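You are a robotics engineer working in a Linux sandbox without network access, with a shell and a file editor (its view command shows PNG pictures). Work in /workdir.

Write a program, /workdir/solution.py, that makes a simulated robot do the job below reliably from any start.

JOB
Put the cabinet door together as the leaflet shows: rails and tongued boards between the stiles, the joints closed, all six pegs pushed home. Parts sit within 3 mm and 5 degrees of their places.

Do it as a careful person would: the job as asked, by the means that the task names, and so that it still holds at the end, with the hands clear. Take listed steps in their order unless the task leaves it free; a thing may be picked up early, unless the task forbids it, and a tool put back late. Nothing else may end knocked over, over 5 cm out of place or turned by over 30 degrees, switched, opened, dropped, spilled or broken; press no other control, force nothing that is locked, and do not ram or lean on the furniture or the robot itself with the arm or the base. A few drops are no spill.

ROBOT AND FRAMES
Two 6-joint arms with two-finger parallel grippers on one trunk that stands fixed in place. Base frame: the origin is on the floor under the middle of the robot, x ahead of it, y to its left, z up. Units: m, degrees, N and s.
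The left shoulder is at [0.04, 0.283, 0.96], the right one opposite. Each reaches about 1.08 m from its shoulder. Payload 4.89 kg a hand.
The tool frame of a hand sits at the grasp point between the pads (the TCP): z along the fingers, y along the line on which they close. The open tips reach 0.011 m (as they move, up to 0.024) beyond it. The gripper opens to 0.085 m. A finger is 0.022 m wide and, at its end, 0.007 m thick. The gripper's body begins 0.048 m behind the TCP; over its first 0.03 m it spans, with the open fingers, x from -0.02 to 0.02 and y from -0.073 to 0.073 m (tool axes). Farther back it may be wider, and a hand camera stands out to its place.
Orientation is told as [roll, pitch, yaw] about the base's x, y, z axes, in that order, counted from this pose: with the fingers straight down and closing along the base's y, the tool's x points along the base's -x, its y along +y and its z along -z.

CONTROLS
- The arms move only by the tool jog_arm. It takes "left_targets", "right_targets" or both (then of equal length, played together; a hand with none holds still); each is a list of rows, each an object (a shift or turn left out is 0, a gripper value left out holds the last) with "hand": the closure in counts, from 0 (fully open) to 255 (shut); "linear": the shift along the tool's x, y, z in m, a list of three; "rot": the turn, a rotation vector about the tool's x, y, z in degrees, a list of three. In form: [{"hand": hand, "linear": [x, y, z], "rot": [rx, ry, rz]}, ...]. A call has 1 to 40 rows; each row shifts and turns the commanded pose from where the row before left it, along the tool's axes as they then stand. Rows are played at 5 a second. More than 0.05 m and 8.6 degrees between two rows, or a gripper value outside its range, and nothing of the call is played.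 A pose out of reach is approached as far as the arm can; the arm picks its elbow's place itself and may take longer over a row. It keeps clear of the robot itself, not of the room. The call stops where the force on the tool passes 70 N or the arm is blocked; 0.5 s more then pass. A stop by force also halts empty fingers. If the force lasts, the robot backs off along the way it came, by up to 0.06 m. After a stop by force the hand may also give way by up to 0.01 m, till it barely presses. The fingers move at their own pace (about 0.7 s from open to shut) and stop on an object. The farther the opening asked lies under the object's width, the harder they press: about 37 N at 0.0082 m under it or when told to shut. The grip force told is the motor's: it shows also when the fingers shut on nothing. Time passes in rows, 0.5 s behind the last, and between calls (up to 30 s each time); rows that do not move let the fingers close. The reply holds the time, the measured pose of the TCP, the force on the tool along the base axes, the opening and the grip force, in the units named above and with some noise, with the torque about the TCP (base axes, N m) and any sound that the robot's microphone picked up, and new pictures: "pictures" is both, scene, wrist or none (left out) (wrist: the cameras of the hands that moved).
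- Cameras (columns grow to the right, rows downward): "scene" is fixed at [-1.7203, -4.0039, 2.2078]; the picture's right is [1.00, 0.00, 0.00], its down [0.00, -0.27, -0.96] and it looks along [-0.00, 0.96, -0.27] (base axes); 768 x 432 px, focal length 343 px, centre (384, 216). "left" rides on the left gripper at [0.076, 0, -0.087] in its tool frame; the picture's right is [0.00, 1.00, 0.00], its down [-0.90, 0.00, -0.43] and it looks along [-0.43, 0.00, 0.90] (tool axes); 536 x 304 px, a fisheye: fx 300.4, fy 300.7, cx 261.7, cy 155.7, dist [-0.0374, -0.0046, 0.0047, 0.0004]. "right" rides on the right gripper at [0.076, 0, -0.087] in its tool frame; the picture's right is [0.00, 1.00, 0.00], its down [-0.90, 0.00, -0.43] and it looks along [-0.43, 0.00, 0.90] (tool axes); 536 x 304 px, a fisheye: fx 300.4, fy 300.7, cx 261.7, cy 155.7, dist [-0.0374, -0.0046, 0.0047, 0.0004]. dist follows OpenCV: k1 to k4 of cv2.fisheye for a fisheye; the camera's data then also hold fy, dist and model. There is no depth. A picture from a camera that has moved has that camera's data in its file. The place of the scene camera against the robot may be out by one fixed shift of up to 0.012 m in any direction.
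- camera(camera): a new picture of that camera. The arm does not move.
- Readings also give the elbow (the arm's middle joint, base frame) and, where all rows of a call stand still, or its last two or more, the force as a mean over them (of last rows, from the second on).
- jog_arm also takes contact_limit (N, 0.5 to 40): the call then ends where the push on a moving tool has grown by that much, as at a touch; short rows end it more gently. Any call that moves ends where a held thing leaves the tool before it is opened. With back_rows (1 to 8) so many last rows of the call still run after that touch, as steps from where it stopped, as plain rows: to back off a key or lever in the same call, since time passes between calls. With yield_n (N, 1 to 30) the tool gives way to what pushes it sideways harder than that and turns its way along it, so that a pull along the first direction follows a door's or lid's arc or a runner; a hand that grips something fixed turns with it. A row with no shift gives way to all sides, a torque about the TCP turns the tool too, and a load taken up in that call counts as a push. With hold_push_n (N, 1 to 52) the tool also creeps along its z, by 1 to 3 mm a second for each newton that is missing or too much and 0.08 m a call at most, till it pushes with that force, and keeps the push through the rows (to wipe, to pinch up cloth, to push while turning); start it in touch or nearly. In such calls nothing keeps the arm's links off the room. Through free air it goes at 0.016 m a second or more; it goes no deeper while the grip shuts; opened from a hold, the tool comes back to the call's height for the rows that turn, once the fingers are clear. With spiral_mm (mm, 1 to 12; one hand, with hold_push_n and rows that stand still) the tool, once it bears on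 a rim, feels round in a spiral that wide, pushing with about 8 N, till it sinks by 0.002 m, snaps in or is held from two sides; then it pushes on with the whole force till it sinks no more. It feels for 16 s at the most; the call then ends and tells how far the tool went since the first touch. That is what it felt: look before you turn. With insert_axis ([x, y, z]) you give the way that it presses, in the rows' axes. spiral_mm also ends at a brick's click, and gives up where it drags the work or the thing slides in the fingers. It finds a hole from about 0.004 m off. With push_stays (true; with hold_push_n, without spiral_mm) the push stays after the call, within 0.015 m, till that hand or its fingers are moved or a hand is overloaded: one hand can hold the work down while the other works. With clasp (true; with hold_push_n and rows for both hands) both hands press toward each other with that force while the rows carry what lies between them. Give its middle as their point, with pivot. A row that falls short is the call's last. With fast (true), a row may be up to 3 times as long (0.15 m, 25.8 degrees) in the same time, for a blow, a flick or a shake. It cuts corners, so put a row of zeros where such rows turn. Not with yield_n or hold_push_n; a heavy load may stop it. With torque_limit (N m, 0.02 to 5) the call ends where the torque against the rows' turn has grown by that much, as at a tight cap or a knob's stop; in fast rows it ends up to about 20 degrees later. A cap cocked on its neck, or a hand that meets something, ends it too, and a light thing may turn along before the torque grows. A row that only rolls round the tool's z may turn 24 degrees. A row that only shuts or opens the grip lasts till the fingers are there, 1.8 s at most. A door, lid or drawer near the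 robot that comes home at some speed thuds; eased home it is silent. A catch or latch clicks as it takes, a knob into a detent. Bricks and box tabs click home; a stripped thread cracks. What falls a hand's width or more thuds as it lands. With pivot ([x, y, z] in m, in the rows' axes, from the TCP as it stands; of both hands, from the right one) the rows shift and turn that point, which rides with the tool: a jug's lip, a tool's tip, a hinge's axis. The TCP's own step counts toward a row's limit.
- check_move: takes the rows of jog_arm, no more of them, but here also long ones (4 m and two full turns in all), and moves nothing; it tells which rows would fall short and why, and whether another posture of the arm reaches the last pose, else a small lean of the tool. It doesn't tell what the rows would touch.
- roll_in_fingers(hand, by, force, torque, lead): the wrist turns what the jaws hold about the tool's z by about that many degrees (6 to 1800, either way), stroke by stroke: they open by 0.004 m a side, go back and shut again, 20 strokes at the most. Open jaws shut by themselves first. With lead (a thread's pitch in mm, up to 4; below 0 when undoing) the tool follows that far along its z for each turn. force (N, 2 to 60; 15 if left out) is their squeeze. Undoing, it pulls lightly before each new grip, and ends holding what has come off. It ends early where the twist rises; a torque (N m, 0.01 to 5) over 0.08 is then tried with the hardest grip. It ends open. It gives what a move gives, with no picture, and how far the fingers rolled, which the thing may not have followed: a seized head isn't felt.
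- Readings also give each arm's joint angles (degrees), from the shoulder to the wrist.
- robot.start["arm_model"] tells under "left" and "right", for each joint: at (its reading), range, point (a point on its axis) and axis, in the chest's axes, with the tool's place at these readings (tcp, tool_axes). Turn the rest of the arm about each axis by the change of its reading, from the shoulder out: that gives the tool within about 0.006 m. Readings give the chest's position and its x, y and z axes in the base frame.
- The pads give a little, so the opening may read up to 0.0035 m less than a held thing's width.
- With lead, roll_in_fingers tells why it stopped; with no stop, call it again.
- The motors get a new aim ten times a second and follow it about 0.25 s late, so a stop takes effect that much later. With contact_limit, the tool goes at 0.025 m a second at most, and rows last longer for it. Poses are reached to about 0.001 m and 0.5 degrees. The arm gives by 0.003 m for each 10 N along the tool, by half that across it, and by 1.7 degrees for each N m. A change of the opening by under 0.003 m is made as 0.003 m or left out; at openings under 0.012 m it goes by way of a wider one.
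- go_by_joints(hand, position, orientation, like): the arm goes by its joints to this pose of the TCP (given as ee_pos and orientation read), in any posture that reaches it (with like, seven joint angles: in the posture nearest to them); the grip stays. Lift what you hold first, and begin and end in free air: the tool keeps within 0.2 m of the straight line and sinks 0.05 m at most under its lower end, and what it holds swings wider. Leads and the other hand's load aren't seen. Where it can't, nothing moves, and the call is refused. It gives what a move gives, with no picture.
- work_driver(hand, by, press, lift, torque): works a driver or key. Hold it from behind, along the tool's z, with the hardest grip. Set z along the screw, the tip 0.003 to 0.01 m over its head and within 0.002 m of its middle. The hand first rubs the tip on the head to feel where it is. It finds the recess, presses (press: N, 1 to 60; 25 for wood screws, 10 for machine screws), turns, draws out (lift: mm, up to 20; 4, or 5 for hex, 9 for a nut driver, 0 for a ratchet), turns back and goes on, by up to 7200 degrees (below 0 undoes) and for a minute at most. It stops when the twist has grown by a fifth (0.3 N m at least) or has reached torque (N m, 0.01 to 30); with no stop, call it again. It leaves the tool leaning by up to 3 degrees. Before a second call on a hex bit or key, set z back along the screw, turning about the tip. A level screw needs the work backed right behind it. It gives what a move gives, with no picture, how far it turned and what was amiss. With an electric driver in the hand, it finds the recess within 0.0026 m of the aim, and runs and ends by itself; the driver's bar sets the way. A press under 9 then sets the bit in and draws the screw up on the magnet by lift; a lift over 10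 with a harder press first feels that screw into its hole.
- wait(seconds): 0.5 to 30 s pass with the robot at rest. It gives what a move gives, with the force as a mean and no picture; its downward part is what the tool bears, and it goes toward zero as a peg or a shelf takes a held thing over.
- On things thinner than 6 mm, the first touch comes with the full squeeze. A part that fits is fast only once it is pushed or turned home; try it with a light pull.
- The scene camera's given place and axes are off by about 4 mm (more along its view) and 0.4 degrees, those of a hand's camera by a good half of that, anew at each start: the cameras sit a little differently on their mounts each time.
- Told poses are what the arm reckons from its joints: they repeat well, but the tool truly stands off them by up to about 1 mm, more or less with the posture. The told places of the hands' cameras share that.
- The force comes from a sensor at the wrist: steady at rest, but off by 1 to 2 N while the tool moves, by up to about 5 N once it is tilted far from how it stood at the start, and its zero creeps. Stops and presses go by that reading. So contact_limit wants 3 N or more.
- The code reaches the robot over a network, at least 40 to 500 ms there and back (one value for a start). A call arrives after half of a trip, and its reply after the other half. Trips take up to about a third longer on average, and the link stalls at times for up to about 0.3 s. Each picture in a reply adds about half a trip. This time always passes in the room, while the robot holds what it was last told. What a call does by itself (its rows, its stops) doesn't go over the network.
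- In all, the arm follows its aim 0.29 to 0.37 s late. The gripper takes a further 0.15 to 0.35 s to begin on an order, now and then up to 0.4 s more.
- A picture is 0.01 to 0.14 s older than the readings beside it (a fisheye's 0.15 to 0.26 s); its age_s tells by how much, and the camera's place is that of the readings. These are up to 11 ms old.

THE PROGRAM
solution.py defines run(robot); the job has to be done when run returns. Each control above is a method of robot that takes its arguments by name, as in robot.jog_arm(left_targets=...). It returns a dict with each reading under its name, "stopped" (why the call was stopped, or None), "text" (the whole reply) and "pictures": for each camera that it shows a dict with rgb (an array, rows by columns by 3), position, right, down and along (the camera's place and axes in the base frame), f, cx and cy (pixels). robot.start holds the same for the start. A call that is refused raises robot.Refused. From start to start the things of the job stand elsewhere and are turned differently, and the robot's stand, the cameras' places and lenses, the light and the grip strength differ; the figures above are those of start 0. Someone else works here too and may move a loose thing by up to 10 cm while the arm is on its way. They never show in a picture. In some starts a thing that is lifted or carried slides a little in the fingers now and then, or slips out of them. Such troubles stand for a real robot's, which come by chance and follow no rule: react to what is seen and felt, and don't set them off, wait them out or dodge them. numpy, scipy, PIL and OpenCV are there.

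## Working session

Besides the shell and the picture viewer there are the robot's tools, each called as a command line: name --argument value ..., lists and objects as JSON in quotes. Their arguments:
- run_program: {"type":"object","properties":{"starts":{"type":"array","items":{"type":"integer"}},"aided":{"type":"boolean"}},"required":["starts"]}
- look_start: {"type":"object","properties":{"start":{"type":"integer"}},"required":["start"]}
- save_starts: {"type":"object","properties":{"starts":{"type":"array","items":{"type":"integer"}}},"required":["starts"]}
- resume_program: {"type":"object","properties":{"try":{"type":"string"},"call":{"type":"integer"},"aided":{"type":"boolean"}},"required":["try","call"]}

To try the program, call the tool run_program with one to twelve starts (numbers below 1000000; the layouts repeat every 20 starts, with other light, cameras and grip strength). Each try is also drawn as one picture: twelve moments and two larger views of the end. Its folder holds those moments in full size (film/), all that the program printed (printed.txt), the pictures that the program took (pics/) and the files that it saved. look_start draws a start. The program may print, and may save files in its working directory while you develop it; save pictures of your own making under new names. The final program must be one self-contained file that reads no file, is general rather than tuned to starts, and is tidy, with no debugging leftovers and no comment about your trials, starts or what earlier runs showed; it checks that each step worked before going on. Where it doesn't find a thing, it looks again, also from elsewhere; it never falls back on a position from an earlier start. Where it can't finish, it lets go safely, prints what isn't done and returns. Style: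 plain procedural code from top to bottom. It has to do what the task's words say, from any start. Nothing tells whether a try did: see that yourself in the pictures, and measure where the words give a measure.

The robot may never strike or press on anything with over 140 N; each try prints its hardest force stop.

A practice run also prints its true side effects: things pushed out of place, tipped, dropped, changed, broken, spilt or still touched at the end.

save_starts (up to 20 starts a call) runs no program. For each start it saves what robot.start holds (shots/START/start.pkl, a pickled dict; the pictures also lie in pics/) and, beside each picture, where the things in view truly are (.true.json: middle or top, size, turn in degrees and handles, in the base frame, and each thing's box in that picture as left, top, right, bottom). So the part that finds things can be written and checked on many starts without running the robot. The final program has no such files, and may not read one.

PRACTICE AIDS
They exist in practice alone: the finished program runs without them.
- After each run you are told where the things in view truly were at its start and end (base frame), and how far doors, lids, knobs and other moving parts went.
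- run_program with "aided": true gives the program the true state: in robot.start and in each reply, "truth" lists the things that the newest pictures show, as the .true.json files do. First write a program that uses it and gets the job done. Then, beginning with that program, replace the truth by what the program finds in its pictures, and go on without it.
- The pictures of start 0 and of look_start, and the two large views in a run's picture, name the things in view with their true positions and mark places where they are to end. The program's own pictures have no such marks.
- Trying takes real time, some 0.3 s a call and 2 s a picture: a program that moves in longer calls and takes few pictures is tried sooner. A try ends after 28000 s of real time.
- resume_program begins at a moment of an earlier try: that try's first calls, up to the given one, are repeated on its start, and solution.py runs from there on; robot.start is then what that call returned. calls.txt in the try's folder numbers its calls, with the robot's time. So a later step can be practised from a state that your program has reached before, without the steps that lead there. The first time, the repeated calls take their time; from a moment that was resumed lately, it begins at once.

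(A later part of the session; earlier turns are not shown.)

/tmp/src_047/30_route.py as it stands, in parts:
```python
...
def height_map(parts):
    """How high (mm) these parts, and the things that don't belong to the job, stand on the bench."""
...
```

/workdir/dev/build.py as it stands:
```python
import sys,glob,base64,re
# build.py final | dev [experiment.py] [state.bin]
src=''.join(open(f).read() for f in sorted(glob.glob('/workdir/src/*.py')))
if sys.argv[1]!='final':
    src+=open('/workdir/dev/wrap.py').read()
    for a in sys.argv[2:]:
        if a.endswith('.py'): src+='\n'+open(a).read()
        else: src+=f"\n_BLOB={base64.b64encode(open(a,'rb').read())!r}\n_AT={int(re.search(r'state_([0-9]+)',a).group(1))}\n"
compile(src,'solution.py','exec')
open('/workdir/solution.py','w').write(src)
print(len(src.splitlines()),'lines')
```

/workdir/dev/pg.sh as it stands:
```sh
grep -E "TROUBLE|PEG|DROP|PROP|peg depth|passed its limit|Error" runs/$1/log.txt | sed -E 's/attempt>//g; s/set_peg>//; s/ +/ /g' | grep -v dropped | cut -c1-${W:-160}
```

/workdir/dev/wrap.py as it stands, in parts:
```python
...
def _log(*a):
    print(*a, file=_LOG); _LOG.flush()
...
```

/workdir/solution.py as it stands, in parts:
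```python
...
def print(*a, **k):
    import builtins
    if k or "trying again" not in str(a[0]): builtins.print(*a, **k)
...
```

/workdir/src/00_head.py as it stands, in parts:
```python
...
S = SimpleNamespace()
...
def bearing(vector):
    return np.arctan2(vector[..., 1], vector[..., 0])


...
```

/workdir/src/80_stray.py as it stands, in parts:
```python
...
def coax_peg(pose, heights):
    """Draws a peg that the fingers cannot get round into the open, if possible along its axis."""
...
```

resume_program --try "047_start209" --call 584 --aided true

```text
start 209: the program ran to its end; ended at 1404 s after 99 calls; force stops 0; side effects: none; picture: runs/054_start209/film.png
truly, at the start (base frame, m): plain door stile middle [0.887, -0.048, 0.751], turned 122.0 degrees; knobbed door stile middle [0.701, -0.084, 0.764], turned -101.0 degrees; door rail middle [0.871, 0.172, 0.751], turned -89.0 degrees; door rail middle [0.842, 0.258, 0.751], turned -87.0 degrees; door rail middle [0.902, 0.338, 0.751], turned -84.0 degrees; tongued board middle [0.726, -0.313, 0.749], turned -84.0 degrees; tongued board middle [0.829, -0.491, 0.749], turned -89.0 degrees; tongued board middle [0.892, -0.312, 0.749], turned -111.0 degrees; tongued board middle [0.886, -0.413, 0.749], turned -94.0 degrees; door peg middle [0.677, 0.357, 0.768], turned -83.0 degrees; door peg middle [0.682, 0.319, 0.768], turned -83.0 degrees; door peg middle [0.686, 0.281, 0.768], turned -83.0 degrees; door peg middle [0.691, 0.244, 0.768], turned -83.0 degrees; door peg middle [0.695, 0.206, 0.768], turned -83.0 degrees; door peg middle [0.7, 0.168, 0.768], turned -83.0 degrees; peg block middle [0.689, 0.263, 0.75], turned -83.0 degrees
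truly, at the end (base frame, m): plain door stile middle [0.652, -0.061, 0.751], turned 91.0 degrees; knobbed door stile middle [0.817, -0.059, 0.764], turned 91.0 degrees; door rail middle [0.733, 0.088, 0.751], turned -89.0 degrees; door rail middle [0.735, -0.06, 0.751], turned -89.0 degrees; door rail middle [0.736, -0.208, 0.751], turned -89.0 degrees; tongued board middle [0.735, -0.109, 0.749], turned -90.0 degrees; tongued board middle [0.734, -0.013, 0.749], turned -89.0 degrees; tongued board middle [0.736, -0.161, 0.749], turned -90.0 degrees; tongued board middle [0.733, 0.039, 0.749], turned -90.0 degrees; door peg middle [0.812, -0.207, 0.761], turned -118.0 degrees; door peg middle [0.811, -0.059, 0.761], turned 81.0 degrees; door peg middle [0.66, -0.209, 0.761], turned -114.0 degrees; door peg middle [0.659, -0.061, 0.761], turned -103.0 degrees; door peg middle [0.657, 0.087, 0.761], turned -85.0 degrees; peg block middle [0.689, 0.263, 0.75], turned -83.0 degrees
The door is together, and all six pegs are home.
calls 683 real 204
```

```bash
cd /workdir && sh dev/pg.sh 054_start209; grep -c "leant" runs/054_start209/log.txt; grep -E "put_peg|stroke" runs/054_start209/log.txt | sed -E 's/attempt>//g' | cut -c1-170; cat dev/e10.py; cat dev/e9.py | head -40
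```

```text
 PEG 0.17 0.96 [ 0.772 0.133 0.744 0.761 0.647 -0.052] [([0.772, 0.134, 0.745], 90)] next 0.68
 PEG 0.02 0.91 [0.772 0.134 0.744 0.777 0.629 0.023] [([0.772, 0.134, 0.745], 90)] next 0.72
 PEG plan lying peg left [-142. 39. -1.] -> [ 59. -50. -1.] [0.8075 0.2043]
 PEG 0.17 0.95 [ 0.81 0.21 0.758 -0.006 0.001 1. ] [([0.809, 0.21, 0.758], 0)] next 0.71
 PEG 0.02 0.96 [ 0.81 0.211 0.759 -0.007 -0.002 1. ] [([0.809, 0.21, 0.758], 0)] next 0.00
 peg depth 20.4 shift [ 0.3869 -0.7631 -0. ]
 peg depth 20.4 shift [ 0.8608 -1.5822 -0. ]
0
604 t=1243 shift_peg>put_peg>travel>follow L 40  [0.8213, 0.2267, 0.8044] [0.3, 49.7, 59.9] F [-0.7, 0.5, 0.9] w 0.0096 g45  
605 t=1246 fetch_peg>shift_peg>put_peg>touch_down L 19 {'contact_limit': 4} [0.8214, 0.228, 0.7793] [0.4, 49.7, 60.4] F [-0.3, 0.7, 1.8] w 0.0096 g44  ["stopped in row 13
606 t=1248 shift_peg>put_peg>let_go>set_fingers L 1  [0.8214, 0.2281, 0.7792] [0.0, 50.1, 60.1] F [-0.5, 0.9, 0.9] w 0.0212   
607 t=1249 fetch_peg>shift_peg>put_peg>let_go L 4  [0.8209, 0.2288, 0.8539] [-0.1, 50.0, 60.1] F [-0.1, 1.2, 0.8] w 0.0212   
_as0 = assemble
def assemble():
    S.holes = []
    _as0()
_tfs0 = take_for_sliding
def take_for_sliding(part, seat, out, on_top=False):
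    hand = _tfs0(part, seat, out, on_top); v = [take_view(OTHER[hand])]; _save("back")
    t = replace(S.door); fit(v, [t], known_parts(S.door))
    _log("     PROP back", part.kind, seat[0], "%.2f %.2f" % _match0(v, t, known_parts(S.door)), (relative(S.door.pose, t.pose) * [1000, 1000, 57.3]).round(1))
    return hand
def _main(robot):
    begin(robot); S.holes = []; assemble()
```

```bash
cd /workdir && grep -n "def _load" -A16 dev/wrap.py | cut -c1-220; cp runs/047_start209/state_0584_x.bin /tmp/state_0719_x.bin; python3 dev/build.py dev /tmp/state_0719_x.bin
```

```text
73:def _load(robot, blob, n):
74-    made = {}
75-    def dec(v):
76-        if type(v) is tuple and len(v) == 3 and type(v[0]) is str and v[0] == "__part__": return made.setdefault(v[1], Part(**v[2]))
77-        if type(v) is list: return [dec(x) for x in v]
78-        return v
79-    for k, v in _pk.loads(_z.decompress(_b64.b64decode(blob))).items(): setattr(S, k, dec(v))
80-    S.robot = robot; _N[0] = n; S.backing = getattr(S, 'backing', None); S.slots = getattr(S, 'slots', list(SLOTS))
81-    for p in S.parts:
82-        if p is not S.door and p.kind != "peg block": p.boxes = boxes_of(p.kind); p.points, p.normals = outline_of(p.kind)
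83-_run0 = run
84-def run(robot):
85-    t = _time.time()
86-    if "_BLOB" in globals(): _resume()
87-    try:
88-        (_main if "_main" in globals() else _run0)(_Proxy(robot))
89-    except Exception:
2234 lines
```

resume_program --try "052_start209" --call 719 --aided true

```text
start 209: the program ran to its end; ended at 1836 s after 133 calls; force stops 0; side effects: none; picture: runs/055_start209/film.png
truly, at the start (base frame, m): plain door stile middle [0.887, -0.048, 0.751], turned 122.0 degrees; knobbed door stile middle [0.701, -0.084, 0.764], turned -101.0 degrees; door rail middle [0.871, 0.172, 0.751], turned -89.0 degrees; door rail middle [0.842, 0.258, 0.751], turned -87.0 degrees; door rail middle [0.902, 0.338, 0.751], turned -84.0 degrees; tongued board middle [0.726, -0.313, 0.749], turned -84.0 degrees; tongued board middle [0.829, -0.491, 0.749], turned -89.0 degrees; tongued board middle [0.892, -0.312, 0.749], turned -111.0 degrees; tongued board middle [0.886, -0.413, 0.749], turned -94.0 degrees; door peg middle [0.677, 0.357, 0.768], turned -83.0 degrees; door peg middle [0.682, 0.319, 0.768], turned -83.0 degrees; door peg middle [0.686, 0.281, 0.768], turned -83.0 degrees; door peg middle [0.691, 0.244, 0.768], turned -83.0 degrees; door peg middle [0.695, 0.206, 0.768], turned -83.0 degrees; door peg middle [0.7, 0.168, 0.768], turned -83.0 degrees; peg block middle [0.689, 0.263, 0.75], turned -83.0 degrees
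truly, at the end (base frame, m): plain door stile middle [0.652, -0.061, 0.751], turned 91.0 degrees; knobbed door stile middle [0.817, -0.06, 0.764], turned 90.0 degrees; door rail middle [0.733, 0.087, 0.751], turned -90.0 degrees; door rail middle [0.735, -0.061, 0.751], turned -90.0 degrees; door rail middle [0.736, -0.209, 0.751], turned -90.0 degrees; tongued board middle [0.735, -0.109, 0.749], turned -90.0 degrees; tongued board middle [0.734, -0.013, 0.749], turned -89.0 degrees; tongued board middle [0.735, -0.161, 0.749], turned -90.0 degrees; tongued board middle [0.733, 0.039, 0.749], turned -90.0 degrees; door peg middle [0.812, -0.208, 0.761], turned -117.0 degrees; door peg middle [0.811, -0.06, 0.761], turned -171.0 degrees; door peg middle [0.66, -0.21, 0.761], turned -115.0 degrees; door peg middle [0.659, -0.061, 0.761], turned -104.0 degrees; door peg middle [0.657, 0.087, 0.761], turned -85.0 degrees; peg block middle [0.689, 0.263, 0.75], turned -83.0 degrees
The door is together, and all six pegs are home.
calls 852 real 279
```

```bash
cd /workdir && sh dev/pg.sh 055_start209; grep -c "leant" runs/055_start209/log.txt; grep -E "stroke" runs/055_start209/log.txt | sed -E 's/attempt>//g' | cut -c1-170; ls runs | tail -3
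```

```text
 PEG 0.17 0.81 [ 0.779 0.125 0.746 0.757 0.641 -0.126] [([0.779, 0.126, 0.745], 90)] next 0.69
 PEG 0.02 0.79 [ 0.778 0.125 0.745 0.766 0.626 -0.143] [([0.779, 0.126, 0.745], 90)] next 0.41
 PEG plan crosswise peg left [-75. 0. 0.] -> [0. 0. 0.] [0.81 0.2086]
 !! TROUBLE shift_peg>pinch>pinch>nip the fingers missed the peg
 PEG 0.17 0.93 [ 0.778 0.128 0.743 -0.224 0.966 -0.129] [([0.778, 0.127, 0.745], 90)] next 0.67
 PEG 0.02 0.92 [ 0.779 0.128 0.743 -0.225 0.973 -0.058] [([0.778, 0.127, 0.745], 90)] next 0.52
 PEG plan lying peg left [-77. 39. 0.] -> [ 59. -50. -1.] [0.8075 0.2043]
 !! TROUBLE shift_peg>put_peg>travel>follow the lying peg slipped out of the fingers
 PEG 0.17 0.97 [ 0.759 0.192 0.744 -0.694 0.718 -0.051] [([0.758, 0.192, 0.745], 90)] next 0.72
 PEG 0.02 0.97 [ 0.759 0.192 0.744 -0.69 0.723 -0.043] [([0.758, 0.192, 0.745], 90)] next 0.00
 PEG plan lying peg left [-47. 39. 0.] -> [ 59. -50. -1.] [0.8075 0.2043]
 PEG 0.17 0.96 [ 0.81 0.21 0.759 -0.014 -0.002 1. ] [([0.81, 0.209, 0.758], 0)] next 0.72
 PEG 0.02 0.96 [ 0.811 0.21 0.759 -0.01 -0.001 1. ] [([0.81, 0.209, 0.758], 0)] next 0.00
 peg depth 20.5 shift [ 0.2867 -0.4837 -0. ]
 peg depth 20.6 shift [ 0.5114 -0.7374 -0. ]
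0
053_start209
054_start209
055_start209
```

```bash
cd /workdir && cat > dev/e11.py <<'E'
_sp0, _cnt = shift_peg, []
def shift_peg(middle, axis):
    _cnt.append(1)
    if len(_cnt) <= 2:
        _log("     PEG coax"); return coax_peg(np.array([*middle[:2], bearing(axis)]), height_map(S.parts))
    raise SystemError
E
python3 dev/build.py dev dev/e11.py /tmp/state_0719_x.bin
```

```text
2241 lines
```

resume_program --try "052_start209" --call 719 --aided true

```text
start 209: the program ran to its end; ended at 1659 s after 48 calls; force stops 0; side effects: none; picture: runs/056_start209/film.png
truly, at the start (base frame, m): plain door stile middle [0.887, -0.048, 0.751], turned 122.0 degrees; knobbed door stile middle [0.701, -0.084, 0.764], turned -101.0 degrees; door rail middle [0.871, 0.172, 0.751], turned -89.0 degrees; door rail middle [0.842, 0.258, 0.751], turned -87.0 degrees; door rail middle [0.902, 0.338, 0.751], turned -84.0 degrees; tongued board middle [0.726, -0.313, 0.749], turned -84.0 degrees; tongued board middle [0.829, -0.491, 0.749], turned -89.0 degrees; tongued board middle [0.892, -0.312, 0.749], turned -111.0 degrees; tongued board middle [0.886, -0.413, 0.749], turned -94.0 degrees; door peg middle [0.677, 0.357, 0.768], turned -83.0 degrees; door peg middle [0.682, 0.319, 0.768], turned -83.0 degrees; door peg middle [0.686, 0.281, 0.768], turned -83.0 degrees; door peg middle [0.691, 0.244, 0.768], turned -83.0 degrees; door peg middle [0.695, 0.206, 0.768], turned -83.0 degrees; door peg middle [0.7, 0.168, 0.768], turned -83.0 degrees; peg block middle [0.689, 0.263, 0.75], turned -83.0 degrees
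truly, at the end (base frame, m): plain door stile middle [0.652, -0.061, 0.751], turned 91.0 degrees; knobbed door stile middle [0.817, -0.06, 0.764], turned 91.0 degrees; door rail middle [0.733, 0.087, 0.751], turned -89.0 degrees; door rail middle [0.735, -0.061, 0.751], turned -90.0 degrees; door rail middle [0.736, -0.209, 0.751], turned -90.0 degrees; tongued board middle [0.735, -0.109, 0.749], turned -90.0 degrees; tongued board middle [0.734, -0.013, 0.749], turned -89.0 degrees; tongued board middle [0.736, -0.161, 0.749], turned -90.0 degrees; tongued board middle [0.733, 0.039, 0.749], turned -90.0 degrees; door peg middle [0.677, 0.357, 0.768], turned -83.0 degrees; door peg middle [0.816, 0.131, 0.745], turned 138.0 degrees; door peg middle [0.809, 0.088, 0.761], turned -96.0 degrees; door peg middle [0.659, -0.061, 0.761], turned -104.0 degrees; door peg middle [0.657, 0.087, 0.761], turned -85.0 degrees; peg block middle [0.689, 0.263, 0.75], turned -83.0 degrees; leaflet middle [1.163, 0.042, 0.873], turned -82.0 degrees
~~~~~~~~~~~^^^^^^
  File "solution.py", line 1964, in fetch_peg
    shift_peg(middle, axis)
    ~~~~~~~~~^^^^^^^^^^^^^^
  File "solution.py", line 2238, in shift_peg
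    raise SystemError
SystemError

calls 767 real 116
```

```bash
cd /workdir && r=$(ls runs | tail -1); sh dev/pg.sh $r; grep -E "stroke" runs/$r/log.txt | sed -E 's/attempt>//g' | cut -c1-170
```

```text
 PEG 0.17 0.83 [ 0.779 0.126 0.745 0.767 0.632 -0.108] [([0.779, 0.126, 0.745], 90)] next 0.68
 PEG 0.02 0.80 [ 0.779 0.125 0.745 0.768 0.624 -0.146] [([0.779, 0.126, 0.745], 90)] next 0.43
 PEG coax
 PEG 0.17 0.93 [ 0.792 0.135 0.744 0.802 0.596 -0.043] [([0.792, 0.135, 0.745], 90)] next 0.65
 PEG 0.02 0.91 [ 0.792 0.135 0.744 0.797 0.601 -0.059] [([0.792, 0.135, 0.745], 90)] next 0.00
 PEG coax
 PEG 0.17 0.95 [ 0.816 0.131 0.745 0.66 0.745 -0.093] [([0.816, 0.131, 0.745], 90)] next 0.75
 PEG 0.02 0.92 [ 0.816 0.131 0.744 0.654 0.755 -0.045] [([0.816, 0.131, 0.745], 90)] next 0.39
 raise SystemError
SystemError
733 t=1567 shift_peg>coax_peg>stroke>set_fingers L 1  [0.7788, 0.1257, 0.8494] [-0.2, -0.1, -22.4] F [0.6, 0.3, -0.5] w 0.0 g36  
734 t=1573 shift_peg>coax_peg>stroke>touch_down L 29 {'contact_limit': 4} [0.7792, 0.1251, 0.7737] [-0.2, -0.1, -22.4] F [0.0, 1.5, 0.8] w 0.0 g35  ["stopped in row 25 (l
735 t=1575 fetch_peg>shift_peg>coax_peg>stroke L 7  [0.8096, 0.1509, 0.7716] [-0.2, -0.1, -22.4] F [-0.2, 1.5, 1.6] w 0.0 g35  
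736 t=1576 fetch_peg>shift_peg>coax_peg>stroke L 4  [0.8101, 0.1509, 0.8463] [-0.2, -0.1, -22.4] F [0.6, 0.4, 0.1] w 0.0 g35  
737 t=1578 shift_peg>coax_peg>stroke>set_fingers L 1  [0.8102, 0.1508, 0.8464] [-0.2, -0.1, -22.4] F [0.1, 0.6, 0.4] w 0.0848   
751 t=1616 shift_peg>coax_peg>stroke>set_fingers L 1  [0.7916, 0.1357, 0.8495] [0.1, -0.2, -21.1] F [-0.2, 0.9, -0.2] w 0.0 g32  
752 t=1621 shift_peg>coax_peg>stroke>touch_down L 29 {'contact_limit': 4} [0.792, 0.1354, 0.7739] [0.1, -0.2, -21.1] F [-0.3, 1.3, 1.0] w 0.0 g32  ["stopped in row 25 (le
753 t=1623 fetch_peg>shift_peg>coax_peg>stroke L 7  [0.8238, 0.16, 0.7709] [0.0, 0.0, -21.1] F [-0.9, 0.9, 0.6] w 0.0 g33  
754 t=1625 fetch_peg>shift_peg>coax_peg>stroke L 4  [0.8241, 0.1593, 0.8465] [0.0, -0.1, -21.1] F [-0.1, 1.2, 0.1] w 0.0 g32  
755 t=1627 shift_peg>coax_peg>stroke>set_fingers L 1  [0.8243, 0.1592, 0.8466] [0.0, 0.0, -21.1] F [-0.4, 1.1, 0.1] w 0.0852   
```

```bash
cd /workdir && python3 dev/build.py final && python3 - <<'E'
import ast,re,collections
s=open('solution.py').read(); t=ast.parse(s)
names=collections.Counter(n.id for n in ast.walk(t) if isinstance(n,ast.Name) and isinstance(n.ctx,ast.Load))
defs=[n.name for n in t.body if isinstance(n,(ast.FunctionDef,ast.ClassDef))]+[x.id for n in t.body if isinstance(n,ast.Assign) for tg in n.targets for x in ast.walk(tg) if isinstance(x,ast.Name)]
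print('unused',[d for d in defs if not names[d]]); print('dups',[d for d,c in collections.Counter(defs).items() if c>1])
print('max line',max(map(len,s.splitlines())))
E
python3 -m pyflakes solution.py 2>&1 | head; rm -rf /tmp/src_057; cp -r src /tmp/src_057
```

```text
2066 lines
unused ['run']
dups []
max line 136
python3.13: No module named pyflakes
```

run_program --starts '[210,211,212,213,214,215,216,217,218,219]'

```text
start 210: the program ran to its end; ended at 1185 s after 582 calls; force stops 0; side effects: none; picture: runs/057_start210/film.png
truly, at the start (base frame, m): plain door stile middle [0.873, -0.038, 0.751], turned -122.0 degrees; knobbed door stile middle [0.668, -0.081, 0.764], turned -88.0 degrees; door rail middle [0.874, 0.161, 0.751], turned -90.0 degrees; door rail middle [0.925, 0.241, 0.751], turned -89.0 degrees; door rail middle [0.905, 0.345, 0.751], turned -102.0 degrees; tongued board middle [0.752, -0.317, 0.749], turned -97.0 degrees; tongued board middle [0.756, -0.443, 0.749], turned -91.0 degrees; tongued board middle [0.977, -0.295, 0.749], turned -57.0 degrees; tongued board middle [0.921, -0.45, 0.749], turned -95.0 degrees; door peg middle [0.722, 0.369, 0.768], turned -97.0 degrees; door peg middle [0.717, 0.331, 0.768], turned -97.0 degrees; door peg middle [0.712, 0.293, 0.768], turned -97.0 degrees; door peg middle [0.708, 0.256, 0.768], turned -97.0 degrees; door peg middle [0.703, 0.218, 0.768], turned -97.0 degrees; door peg middle [0.698, 0.18, 0.768], turned -97.0 degrees; peg block middle [0.71, 0.275, 0.75], turned -97.0 degrees
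truly, at the end (base frame, m): plain door stile middle [0.65, -0.065, 0.751], turned 89.0 degrees; knobbed door stile middle [0.814, -0.068, 0.764], turned 89.0 degrees; door rail middle [0.735, 0.082, 0.751], turned -91.0 degrees; door rail middle [0.732, -0.066, 0.751], turned -91.0 degrees; door rail middle [0.73, -0.214, 0.751], turned -91.0 degrees; tongued board middle [0.73, -0.166, 0.749], turned -90.0 degrees; tongued board middle [0.733, 0.034, 0.749], turned -91.0 degrees; tongued board middle [0.731, -0.114, 0.749], turned -91.0 degrees; tongued board middle [0.733, -0.018, 0.749], turned -91.0 degrees; door peg middle [0.806, -0.215, 0.761], turned -133.0 degrees; door peg middle [0.808, -0.068, 0.761], turned -123.0 degrees; door peg middle [0.811, 0.08, 0.761], turned -110.0 degrees; door peg middle [0.654, -0.213, 0.761], turned -130.0 degrees; door peg middle [0.656, -0.065, 0.761], turned -119.0 degrees; door peg middle [0.659, 0.083, 0.761], turned -106.0 degrees; peg block middle [0.71, 0.275, 0.75], turned -97.0 degrees
The door is together, and all six pegs are home.

start 211: the program ran to its end; ended at 1439 s after 731 calls; force stops 0; side effects: none; picture: runs/057_start211/film.png
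truly, at the start (base frame, m): plain door stile middle [0.89, -0.036, 0.751], turned -52.0 degrees; knobbed door stile middle [0.668, -0.093, 0.764], turned -93.0 degrees; door rail middle [0.877, 0.167, 0.751], turned -90.0 degrees; door rail middle [0.877, 0.236, 0.751], turned -93.0 degrees; door rail middle [0.927, 0.359, 0.751], turned -76.0 degrees; tongued board middle [0.728, -0.329, 0.749], turned -99.0 degrees; tongued board middle [0.757, -0.448, 0.749], turned -94.0 degrees; tongued board middle [0.902, -0.261, 0.749], turned -89.0 degrees; tongued board middle [0.981, -0.428, 0.749], turned -80.0 degrees; door peg middle [0.728, 0.41, 0.768], turned -92.0 degrees; door peg middle [0.727, 0.372, 0.768], turned -92.0 degrees; door peg middle [0.726, 0.334, 0.768], turned -92.0 degrees; door peg middle [0.725, 0.296, 0.768], turned -92.0 degrees; door peg middle [0.724, 0.258, 0.768], turned -92.0 degrees; door peg middle [0.723, 0.22, 0.768], turned -92.0 degrees; peg block middle [0.725, 0.315, 0.75], turned -92.0 degrees
truly, at the end (base frame, m): plain door stile middle [0.649, 0.001, 0.751], turned 90.0 degrees; knobbed door stile middle [0.813, 0.0, 0.764], turned 90.0 degrees; door rail middle [0.732, 0.149, 0.751], turned -90.0 degrees; door rail middle [0.731, 0.001, 0.751], turned -90.0 degrees; door rail middle [0.73, -0.147, 0.751], turned -90.0 degrees; tongued board middle [0.731, -0.047, 0.749], turned -90.0 degrees; tongued board middle [0.732, 0.1, 0.749], turned -91.0 degrees; tongued board middle [0.731, -0.099, 0.749], turned -90.0 degrees; tongued board middle [0.731, 0.048, 0.749], turned -90.0 degrees; door peg middle [0.807, -0.148, 0.761], turned -128.0 degrees; door peg middle [0.807, 0.0, 0.761], turned -116.0 degrees; door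 peg middle [0.808, 0.148, 0.761], turned -104.0 degrees; door peg middle [0.654, -0.147, 0.761], turned -125.0 degrees; door peg middle [0.655, 0.001, 0.761], turned -113.0 degrees; door peg middle [0.656, 0.149, 0.761], turned -100.0 degrees; peg block middle [0.725, 0.315, 0.75], turned -92.0 degrees
the fingers landed on something; trying again
The door is together, and all six pegs are home.

start 212: the program ran to its end; ended at 1336 s after 685 calls; force stops 0; side effects: none; picture: runs/057_start212/film.png
truly, at the start (base frame, m): plain door stile middle [0.864, -0.076, 0.751], turned 123.0 degrees; knobbed door stile middle [0.674, -0.081, 0.764], turned -85.0 degrees; door rail middle [0.894, 0.143, 0.751], turned -102.0 degrees; door rail middle [0.936, 0.247, 0.751], turned -101.0 degrees; door rail middle [0.888, 0.377, 0.751], turned -78.0 degrees; tongued board middle [0.722, -0.335, 0.749], turned -94.0 degrees; tongued board middle [0.766, -0.467, 0.749], turned -91.0 degrees; tongued board middle [0.931, -0.318, 0.749], turned -115.0 degrees; tongued board middle [1.01, -0.445, 0.749], turned -93.0 degrees; door peg middle [0.693, 0.398, 0.768], turned -81.0 degrees; door peg middle [0.699, 0.361, 0.768], turned -81.0 degrees; door peg middle [0.705, 0.323, 0.768], turned -81.0 degrees; door peg middle [0.711, 0.286, 0.768], turned -81.0 degrees; door peg middle [0.717, 0.248, 0.768], turned -81.0 degrees; door peg middle [0.723, 0.211, 0.768], turned -81.0 degrees; peg block middle [0.708, 0.304, 0.75], turned -81.0 degrees
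truly, at the end (base frame, m): plain door stile middle [0.651, -0.017, 0.751], turned 89.0 degrees; knobbed door stile middle [0.815, -0.019, 0.764], turned 89.0 degrees; door rail middle [0.735, 0.13, 0.751], turned -91.0 degrees; door rail middle [0.733, -0.018, 0.751], turned -91.0 degrees; door rail middle [0.731, -0.166, 0.751], turned -91.0 degrees; tongued board middle [0.731, -0.117, 0.749], turned -91.0 degrees; tongued board middle [0.734, 0.082, 0.749], turned -91.0 degrees; tongued board middle [0.732, -0.066, 0.749], turned -91.0 degrees; tongued board middle [0.733, 0.031, 0.749], turned -91.0 degrees; door peg middle [0.807, -0.167, 0.761], turned -117.0 degrees; door peg middle [0.809, -0.019, 0.761], turned -106.0 degrees; door peg middle [0.811, 0.129, 0.761], turned -94.0 degrees; door peg middle [0.655, -0.165, 0.761], turned -114.0 degrees; door peg middle [0.657, -0.017, 0.761], turned -103.0 degrees; door peg middle [0.659, 0.131, 0.761], turned -86.0 degrees; peg block middle [0.708, 0.304, 0.75], turned -81.0 degrees
The door is together, and all six pegs are home.

start 213: the program ran to its end; ended at 1216 s after 596 calls; force stops 0; side effects: none; picture: runs/057_start213/film.png
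truly, at the start (base frame, m): plain door stile middle [0.92, -0.097, 0.751], turned -74.0 degrees; knobbed door stile middle [0.697, -0.066, 0.764], turned -83.0 degrees; door rail middle [0.841, 0.17, 0.751], turned -85.0 degrees; door rail middle [0.862, 0.258, 0.751], turned -87.0 degrees; door rail middle [0.948, 0.364, 0.751], turned -103.0 degrees; tongued board middle [0.717, -0.302, 0.749], turned -105.0 degrees; tongued board middle [0.709, -0.416, 0.749], turned -76.0 degrees; tongued board middle [0.878, -0.329, 0.749], turned -91.0 degrees; tongued board middle [0.959, -0.431, 0.749], turned -116.0 degrees; door peg middle [0.662, 0.368, 0.768], turned -81.0 degrees; door peg middle [0.668, 0.331, 0.768], turned -81.0 degrees; door peg middle [0.674, 0.293, 0.768], turned -81.0 degrees; door peg middle [0.68, 0.256, 0.768], turned -81.0 degrees; door peg middle [0.686, 0.218, 0.768], turned -81.0 degrees; door peg middle [0.692, 0.181, 0.768], turned -81.0 degrees; peg block middle [0.677, 0.274, 0.75], turned -81.0 degrees
truly, at the end (base frame, m): plain door stile middle [0.652, -0.063, 0.751], turned 89.0 degrees; knobbed door stile middle [0.817, -0.065, 0.764], turned 89.0 degrees; door rail middle [0.736, 0.084, 0.751], turned -91.0 degrees; door rail middle [0.734, -0.064, 0.751], turned -91.0 degrees; door rail middle [0.733, -0.212, 0.751], turned -91.0 degrees; tongued board middle [0.733, -0.164, 0.749], turned -91.0 degrees; tongued board middle [0.736, 0.035, 0.749], turned -91.0 degrees; tongued board middle [0.734, -0.112, 0.749], turned -91.0 degrees; tongued board middle [0.735, -0.016, 0.749], turned -91.0 degrees; door peg middle [0.809, -0.213, 0.761], turned -116.0 degrees; door peg middle [0.811, -0.065, 0.761], turned -105.0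 degrees; door peg middle [0.812, 0.083, 0.761], turned -94.0 degrees; door peg middle [0.657, -0.212, 0.761], turned -108.0 degrees; door peg middle [0.659, -0.063, 0.761], turned -98.0 degrees; door peg middle [0.66, 0.085, 0.761], turned -83.0 degrees; peg block middle [0.677, 0.274, 0.75], turned -81.0 degrees
the board is not in the fingers as it should be; trying again
The door is together, and all six pegs are home.

start 214: the program ran to its end; ended at 1316 s after 660 calls; force stops 0; side effects: none; picture: runs/057_start214/film.png
truly, at the start (base frame, m): plain door stile middle [0.944, -0.053, 0.751], turned -103.0 degrees; knobbed door stile middle [0.722, -0.104, 0.764], turned -100.0 degrees; door rail middle [0.86, 0.17, 0.751], turned -89.0 degrees; door rail middle [0.881, 0.247, 0.751], turned -101.0 degrees; door rail middle [0.86, 0.375, 0.751], turned -102.0 degrees; tongued board middle [0.75, -0.325, 0.749], turned -88.0 degrees; tongued board middle [0.747, -0.444, 0.749], turned -94.0 degrees; tongued board middle [0.908, -0.316, 0.749], turned -87.0 degrees; tongued board middle [0.977, -0.426, 0.749], turned -68.0 degrees; door peg middle [0.685, 0.382, 0.768], turned -82.0 degrees; door peg middle [0.69, 0.345, 0.768], turned -82.0 degrees; door peg middle [0.696, 0.307, 0.768], turned -82.0 degrees; door peg middle [0.701, 0.269, 0.768], turned -82.0 degrees; door peg middle [0.706, 0.232, 0.768], turned -82.0 degrees; door peg middle [0.712, 0.194, 0.768], turned -82.0 degrees; peg block middle [0.698, 0.288, 0.75], turned -82.0 degrees
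truly, at the end (base frame, m): plain door stile middle [0.652, -0.067, 0.751], turned 90.0 degrees; knobbed door stile middle [0.816, -0.067, 0.764], turned 90.0 degrees; door rail middle [0.734, 0.081, 0.751], turned -90.0 degrees; door rail middle [0.734, -0.067, 0.751], turned -90.0 degrees; door rail middle [0.734, -0.215, 0.751], turned -90.0 degrees; tongued board middle [0.734, -0.166, 0.749], turned -89.0 degrees; tongued board middle [0.734, 0.033, 0.749], turned -89.0 degrees; tongued board middle [0.734, -0.114, 0.749], turned -90.0 degrees; tongued board middle [0.734, -0.019, 0.749], turned -90.0 degrees; door peg middle [0.81, -0.215, 0.761], turned -119.0 degrees; door peg middle [0.81, -0.067, 0.761], turned -108.0 degrees; door peg middle [0.811, 0.081, 0.761], turned -99.0 degrees; door peg middle [0.658, -0.215, 0.761], turned -136.0 degrees; door peg middle [0.658, -0.067, 0.761], turned -104.0 degrees; door peg middle [0.658, 0.081, 0.761], turned -89.0 degrees; peg block middle [0.698, 0.288, 0.75], turned -82.0 degrees
The door is together, and all six pegs are home.

start 215: the program ran to its end; ended at 31 s after 11 calls; force stops 0; side effects: none; picture: runs/057_start215/film.png
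truly, at the start (base frame, m): plain door stile middle [0.941, -0.137, 0.751], turned -88.0 degrees; knobbed door stile middle [0.713, -0.114, 0.764], turned -90.0 degrees; door rail middle [0.91, 0.11, 0.751], turned -101.0 degrees; door rail middle [0.941, 0.207, 0.751], turned -89.0 degrees; door rail middle [0.96, 0.308, 0.751], turned -103.0 degrees; tongued board middle [0.78, -0.368, 0.749], turned -95.0 degrees; tongued board middle [0.773, -0.464, 0.749], turned -88.0 degrees; tongued board middle [0.936, -0.364, 0.749], turned -96.0 degrees; tongued board middle [1.016, -0.465, 0.749], turned 104.0 degrees; door peg middle [0.738, 0.289, 0.768], turned -83.0 degrees; door peg middle [0.743, 0.252, 0.768], turned -83.0 degrees; door peg middle [0.747, 0.214, 0.768], turned -83.0 degrees; door peg middle [0.752, 0.176, 0.768], turned -83.0 degrees; door peg middle [0.756, 0.139, 0.768], turned -83.0 degrees; door peg middle [0.761, 0.101, 0.768], turned -83.0 degrees; peg block middle [0.749, 0.195, 0.75], turned -83.0 degrees
truly, at the end (base frame, m): plain door stile middle [0.941, -0.137, 0.751], turned -88.0 degrees; knobbed door stile middle [0.713, -0.114, 0.764], turned -90.0 degrees; door rail middle [0.91, 0.11, 0.751], turned -101.0 degrees; door rail middle [0.941, 0.207, 0.751], turned -89.0 degrees; door rail middle [0.96, 0.308, 0.751], turned -103.0 degrees; tongued board middle [0.78, -0.368, 0.749], turned -95.0 degrees; tongued board middle [0.773, -0.464, 0.749], turned -88.0 degrees; tongued board middle [0.936, -0.364, 0.749], turned -96.0 degrees; tongued board middle [1.016, -0.465, 0.749], turned 104.0 degrees; door peg middle [0.738, 0.289, 0.768], turned -83.0 degrees; door peg middle [0.743, 0.252, 0.768], turned -83.0 degrees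; door peg middle [0.747, 0.214, 0.768], turned -83.0 degrees; door peg middle [0.752, 0.176, 0.768], turned -83.0 degrees; door peg middle [0.756, 0.139, 0.768], turned -83.0 degrees; door peg middle [0.761, 0.101, 0.768], turned -83.0 degrees; peg block middle [0.749, 0.195, 0.75], turned -83.0 degrees
Stopped: the left hand did not get through. Not fitted: 3 x rail, 4 x board, 1 x knobbed stile, 6 x peg

start 216: the program ran to its end; ended at 1319 s after 631 calls; force stops 0; side effects: none; picture: runs/057_start216/film.png
truly, at the start (base frame, m): plain door stile middle [0.895, -0.113, 0.751], turned 59.0 degrees; knobbed door stile middle [0.727, -0.073, 0.764], turned 88.0 degrees; door rail middle [0.917, 0.143, 0.751], turned -94.0 degrees; door rail middle [0.893, 0.232, 0.751], turned -78.0 degrees; door rail middle [0.897, 0.314, 0.751], turned -89.0 degrees; tongued board middle [0.763, -0.327, 0.749], turned -82.0 degrees; tongued board middle [0.732, -0.454, 0.749], turned -80.0 degrees; tongued board middle [0.985, -0.327, 0.749], turned -84.0 degrees; tongued board middle [0.957, -0.448, 0.749], turned -95.0 degrees; door peg middle [0.722, 0.332, 0.768], turned -103.0 degrees; door peg middle [0.713, 0.295, 0.768], turned -103.0 degrees; door peg middle [0.704, 0.258, 0.768], turned -103.0 degrees; door peg middle [0.696, 0.221, 0.768], turned -103.0 degrees; door peg middle [0.687, 0.184, 0.768], turned -103.0 degrees; door peg middle [0.678, 0.147, 0.768], turned -103.0 degrees; peg block middle [0.7, 0.24, 0.75], turned -103.0 degrees
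truly, at the end (base frame, m): plain door stile middle [0.65, -0.075, 0.751], turned 88.0 degrees; knobbed door stile middle [0.814, -0.082, 0.764], turned 88.0 degrees; door rail middle [0.738, 0.069, 0.751], turned -92.0 degrees; door rail middle [0.732, -0.078, 0.751], turned -92.0 degrees; door rail middle [0.726, -0.226, 0.751], turned -92.0 degrees; tongued board middle [0.728, -0.178, 0.749], turned -92.0 degrees; tongued board middle [0.736, 0.021, 0.749], turned -92.0 degrees; tongued board middle [0.73, -0.126, 0.749], turned -92.0 degrees; tongued board middle [0.734, -0.03, 0.749], turned -92.0 degrees; door peg middle [0.802, -0.23, 0.761], turned -138.0 degrees; door peg middle [0.808, -0.081, 0.761], turned -127.0 degrees; door peg middle [0.65, -0.224, 0.761], turned -123.0 degrees; door peg middle [0.656, -0.075, 0.761], turned -116.0 degrees; door peg middle [0.662, 0.072, 0.761], turned -105.0 degrees; peg block middle [0.7, 0.237, 0.75], turned -103.0 degrees
the board is not in the fingers as it should be; trying again
The door is together, and all six pegs are home.

start 217: the program ran to its end; ended at 1360 s after 681 calls; force stops 0; side effects: none; picture: runs/057_start217/film.png
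truly, at the start (base frame, m): plain door stile middle [0.941, -0.028, 0.751], turned -124.0 degrees; knobbed door stile middle [0.72, -0.053, 0.764], turned -85.0 degrees; door rail middle [0.893, 0.173, 0.751], turned -91.0 degrees; door rail middle [0.953, 0.248, 0.751], turned -92.0 degrees; door rail middle [0.899, 0.379, 0.751], turned 107.0 degrees; tongued board middle [0.758, -0.304, 0.749], turned -95.0 degrees; tongued board middle [0.786, -0.42, 0.749], turned -114.0 degrees; tongued board middle [0.949, -0.341, 0.749], turned -91.0 degrees; tongued board middle [0.974, -0.443, 0.749], turned -90.0 degrees; door peg middle [0.732, 0.356, 0.768], turned -92.0 degrees; door peg middle [0.731, 0.318, 0.768], turned -92.0 degrees; door peg middle [0.729, 0.28, 0.768], turned -92.0 degrees; door peg middle [0.728, 0.242, 0.768], turned -92.0 degrees; door peg middle [0.727, 0.204, 0.768], turned -92.0 degrees; door peg middle [0.726, 0.166, 0.768], turned -92.0 degrees; peg block middle [0.729, 0.261, 0.75], turned -92.0 degrees
truly, at the end (base frame, m): plain door stile middle [0.701, -0.058, 0.751], turned 90.0 degrees; knobbed door stile middle [0.865, -0.058, 0.764], turned 90.0 degrees; door rail middle [0.783, 0.09, 0.751], turned -90.0 degrees; door rail middle [0.783, -0.058, 0.751], turned -90.0 degrees; door rail middle [0.783, -0.206, 0.751], turned 90.0 degrees; tongued board middle [0.783, -0.157, 0.749], turned -90.0 degrees; tongued board middle [0.783, 0.042, 0.749], turned -89.0 degrees; tongued board middle [0.783, -0.105, 0.749], turned -90.0 degrees; tongued board middle [0.783, -0.01, 0.749], turned -89.0 degrees; door peg middle [0.859, -0.206, 0.761], turned -123.0 degrees; door peg middle [0.859, -0.058, 0.761], turned -114.0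 degrees; door peg middle [0.707, -0.206, 0.761], turned -122.0 degrees; door peg middle [0.707, -0.058, 0.761], turned -112.0 degrees; door peg middle [0.707, 0.09, 0.761], turned -98.0 degrees; peg block middle [0.729, 0.261, 0.75], turned -92.0 degrees
The door is together, and all six pegs are home.

start 218: the program ran to its end; ended at 1290 s after 672 calls; force stops 0; side effects: none; picture: runs/057_start218/film.png
truly, at the start (base frame, m): plain door stile middle [0.729, 0.521, 0.751], turned -32.0 degrees; knobbed door stile middle [0.648, 0.359, 0.764], turned 114.0 degrees; door rail middle [0.559, 0.658, 0.751], turned -44.0 degrees; door rail middle [0.501, 0.711, 0.751], turned -52.0 degrees; door rail middle [0.478, 0.829, 0.751], turned -47.0 degrees; tongued board middle [0.839, 0.215, 0.749], turned -43.0 degrees; tongued board middle [0.884, 0.142, 0.749], turned -34.0 degrees; tongued board middle [0.98, 0.387, 0.749], turned -39.0 degrees; tongued board middle [1.086, 0.35, 0.749], turned -23.0 degrees; door peg middle [0.337, 0.675, 0.768], turned -60.0 degrees; door peg middle [0.356, 0.642, 0.768], turned -60.0 degrees; door peg middle [0.375, 0.609, 0.768], turned -60.0 degrees; door peg middle [0.394, 0.576, 0.768], turned -60.0 degrees; door peg middle [0.414, 0.543, 0.768], turned -60.0 degrees; door peg middle [0.433, 0.511, 0.768], turned -60.0 degrees; peg block middle [0.385, 0.593, 0.75], turned -60.0 degrees
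truly, at the end (base frame, m): plain door stile middle [0.618, 0.32, 0.751], turned 133.0 degrees; knobbed door stile middle [0.739, 0.431, 0.764], turned 133.0 degrees; door rail middle [0.578, 0.484, 0.751], turned -47.0 degrees; door rail middle [0.679, 0.375, 0.751], turned -47.0 degrees; door rail middle [0.779, 0.266, 0.751], turned -47.0 degrees; tongued board middle [0.746, 0.301, 0.749], turned -47.0 degrees; tongued board middle [0.611, 0.449, 0.749], turned -47.0 degrees; tongued board middle [0.711, 0.339, 0.749], turned -47.0 degrees; tongued board middle [0.646, 0.41, 0.749], turned -47.0 degrees; door peg middle [0.835, 0.318, 0.761], turned -110.0 degrees; door peg middle [0.735, 0.427, 0.761], turned -96.0 degrees; door peg middle [0.723, 0.215, 0.761], turned -101.0 degrees; peg block middle [0.385, 0.593, 0.75], turned -60.0 degrees
the fingers landed on something; trying again
The door is together, and all six pegs are home.

start 219: the program ran to its end; ended at 1582 s after 694 calls; force stops 0; side effects: none; picture: runs/057_start219/film.png
truly, at the start (base frame, m): plain door stile middle [0.932, -0.054, 0.751], turned -80.0 degrees; knobbed door stile middle [0.749, -0.037, 0.764], turned -98.0 degrees; door rail middle [0.9, 0.211, 0.751], turned -102.0 degrees; door rail middle [0.859, 0.297, 0.751], turned -95.0 degrees; door rail middle [0.913, 0.411, 0.751], turned -62.0 degrees; tongued board middle [0.708, -0.283, 0.749], turned -89.0 degrees; tongued board middle [0.738, -0.377, 0.749], turned -99.0 degrees; tongued board middle [0.957, -0.281, 0.749], turned -85.0 degrees; tongued board middle [0.937, -0.365, 0.749], turned -94.0 degrees; door peg middle [0.726, 0.44, 0.768], turned -90.0 degrees; door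 peg middle [0.726, 0.402, 0.768], turned -90.0 degrees; door peg middle [0.726, 0.364, 0.768], turned -90.0 degrees; door peg middle [0.725, 0.326, 0.768], turned -90.0 degrees; door peg middle [0.725, 0.288, 0.768], turned -90.0 degrees; door peg middle [0.725, 0.25, 0.768], turned -90.0 degrees; peg block middle [0.725, 0.345, 0.75], turned -90.0 degrees
truly, at the end (base frame, m): plain door stile middle [0.657, -0.007, 0.751], turned 89.0 degrees; knobbed door stile middle [0.821, -0.009, 0.764], turned 89.0 degrees; door rail middle [0.741, 0.14, 0.751], turned -91.0 degrees; door rail middle [0.739, -0.008, 0.751], turned -91.0 degrees; door rail middle [0.738, -0.156, 0.751], turned -91.0 degrees; tongued board middle [0.738, -0.107, 0.749], turned -91.0 degrees; tongued board middle [0.74, 0.092, 0.749], turned -91.0 degrees; tongued board middle [0.738, -0.056, 0.749], turned -91.0 degrees; tongued board middle [0.74, 0.041, 0.749], turned -91.0 degrees; door peg middle [0.814, -0.156, 0.761], turned -84.0 degrees; door peg middle [0.815, -0.008, 0.761], turned -118.0 degrees; door peg middle [0.817, 0.139, 0.761], turned -102.0 degrees; door peg middle [0.661, -0.155, 0.761], turned -123.0 degrees; door peg middle [0.663, -0.007, 0.761], turned -114.0 degrees; door peg middle [0.665, 0.141, 0.761], turned -101.0 degrees; peg block middle [0.725, 0.348, 0.75], turned -90.0 degrees
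the rail slipped out of the fingers; trying again
the peg slipped out of the fingers; trying again
the peg slipped out of the fingers; trying again
the peg slipped out of the fingers; trying again
The door is together, and all six pegs are home.
```

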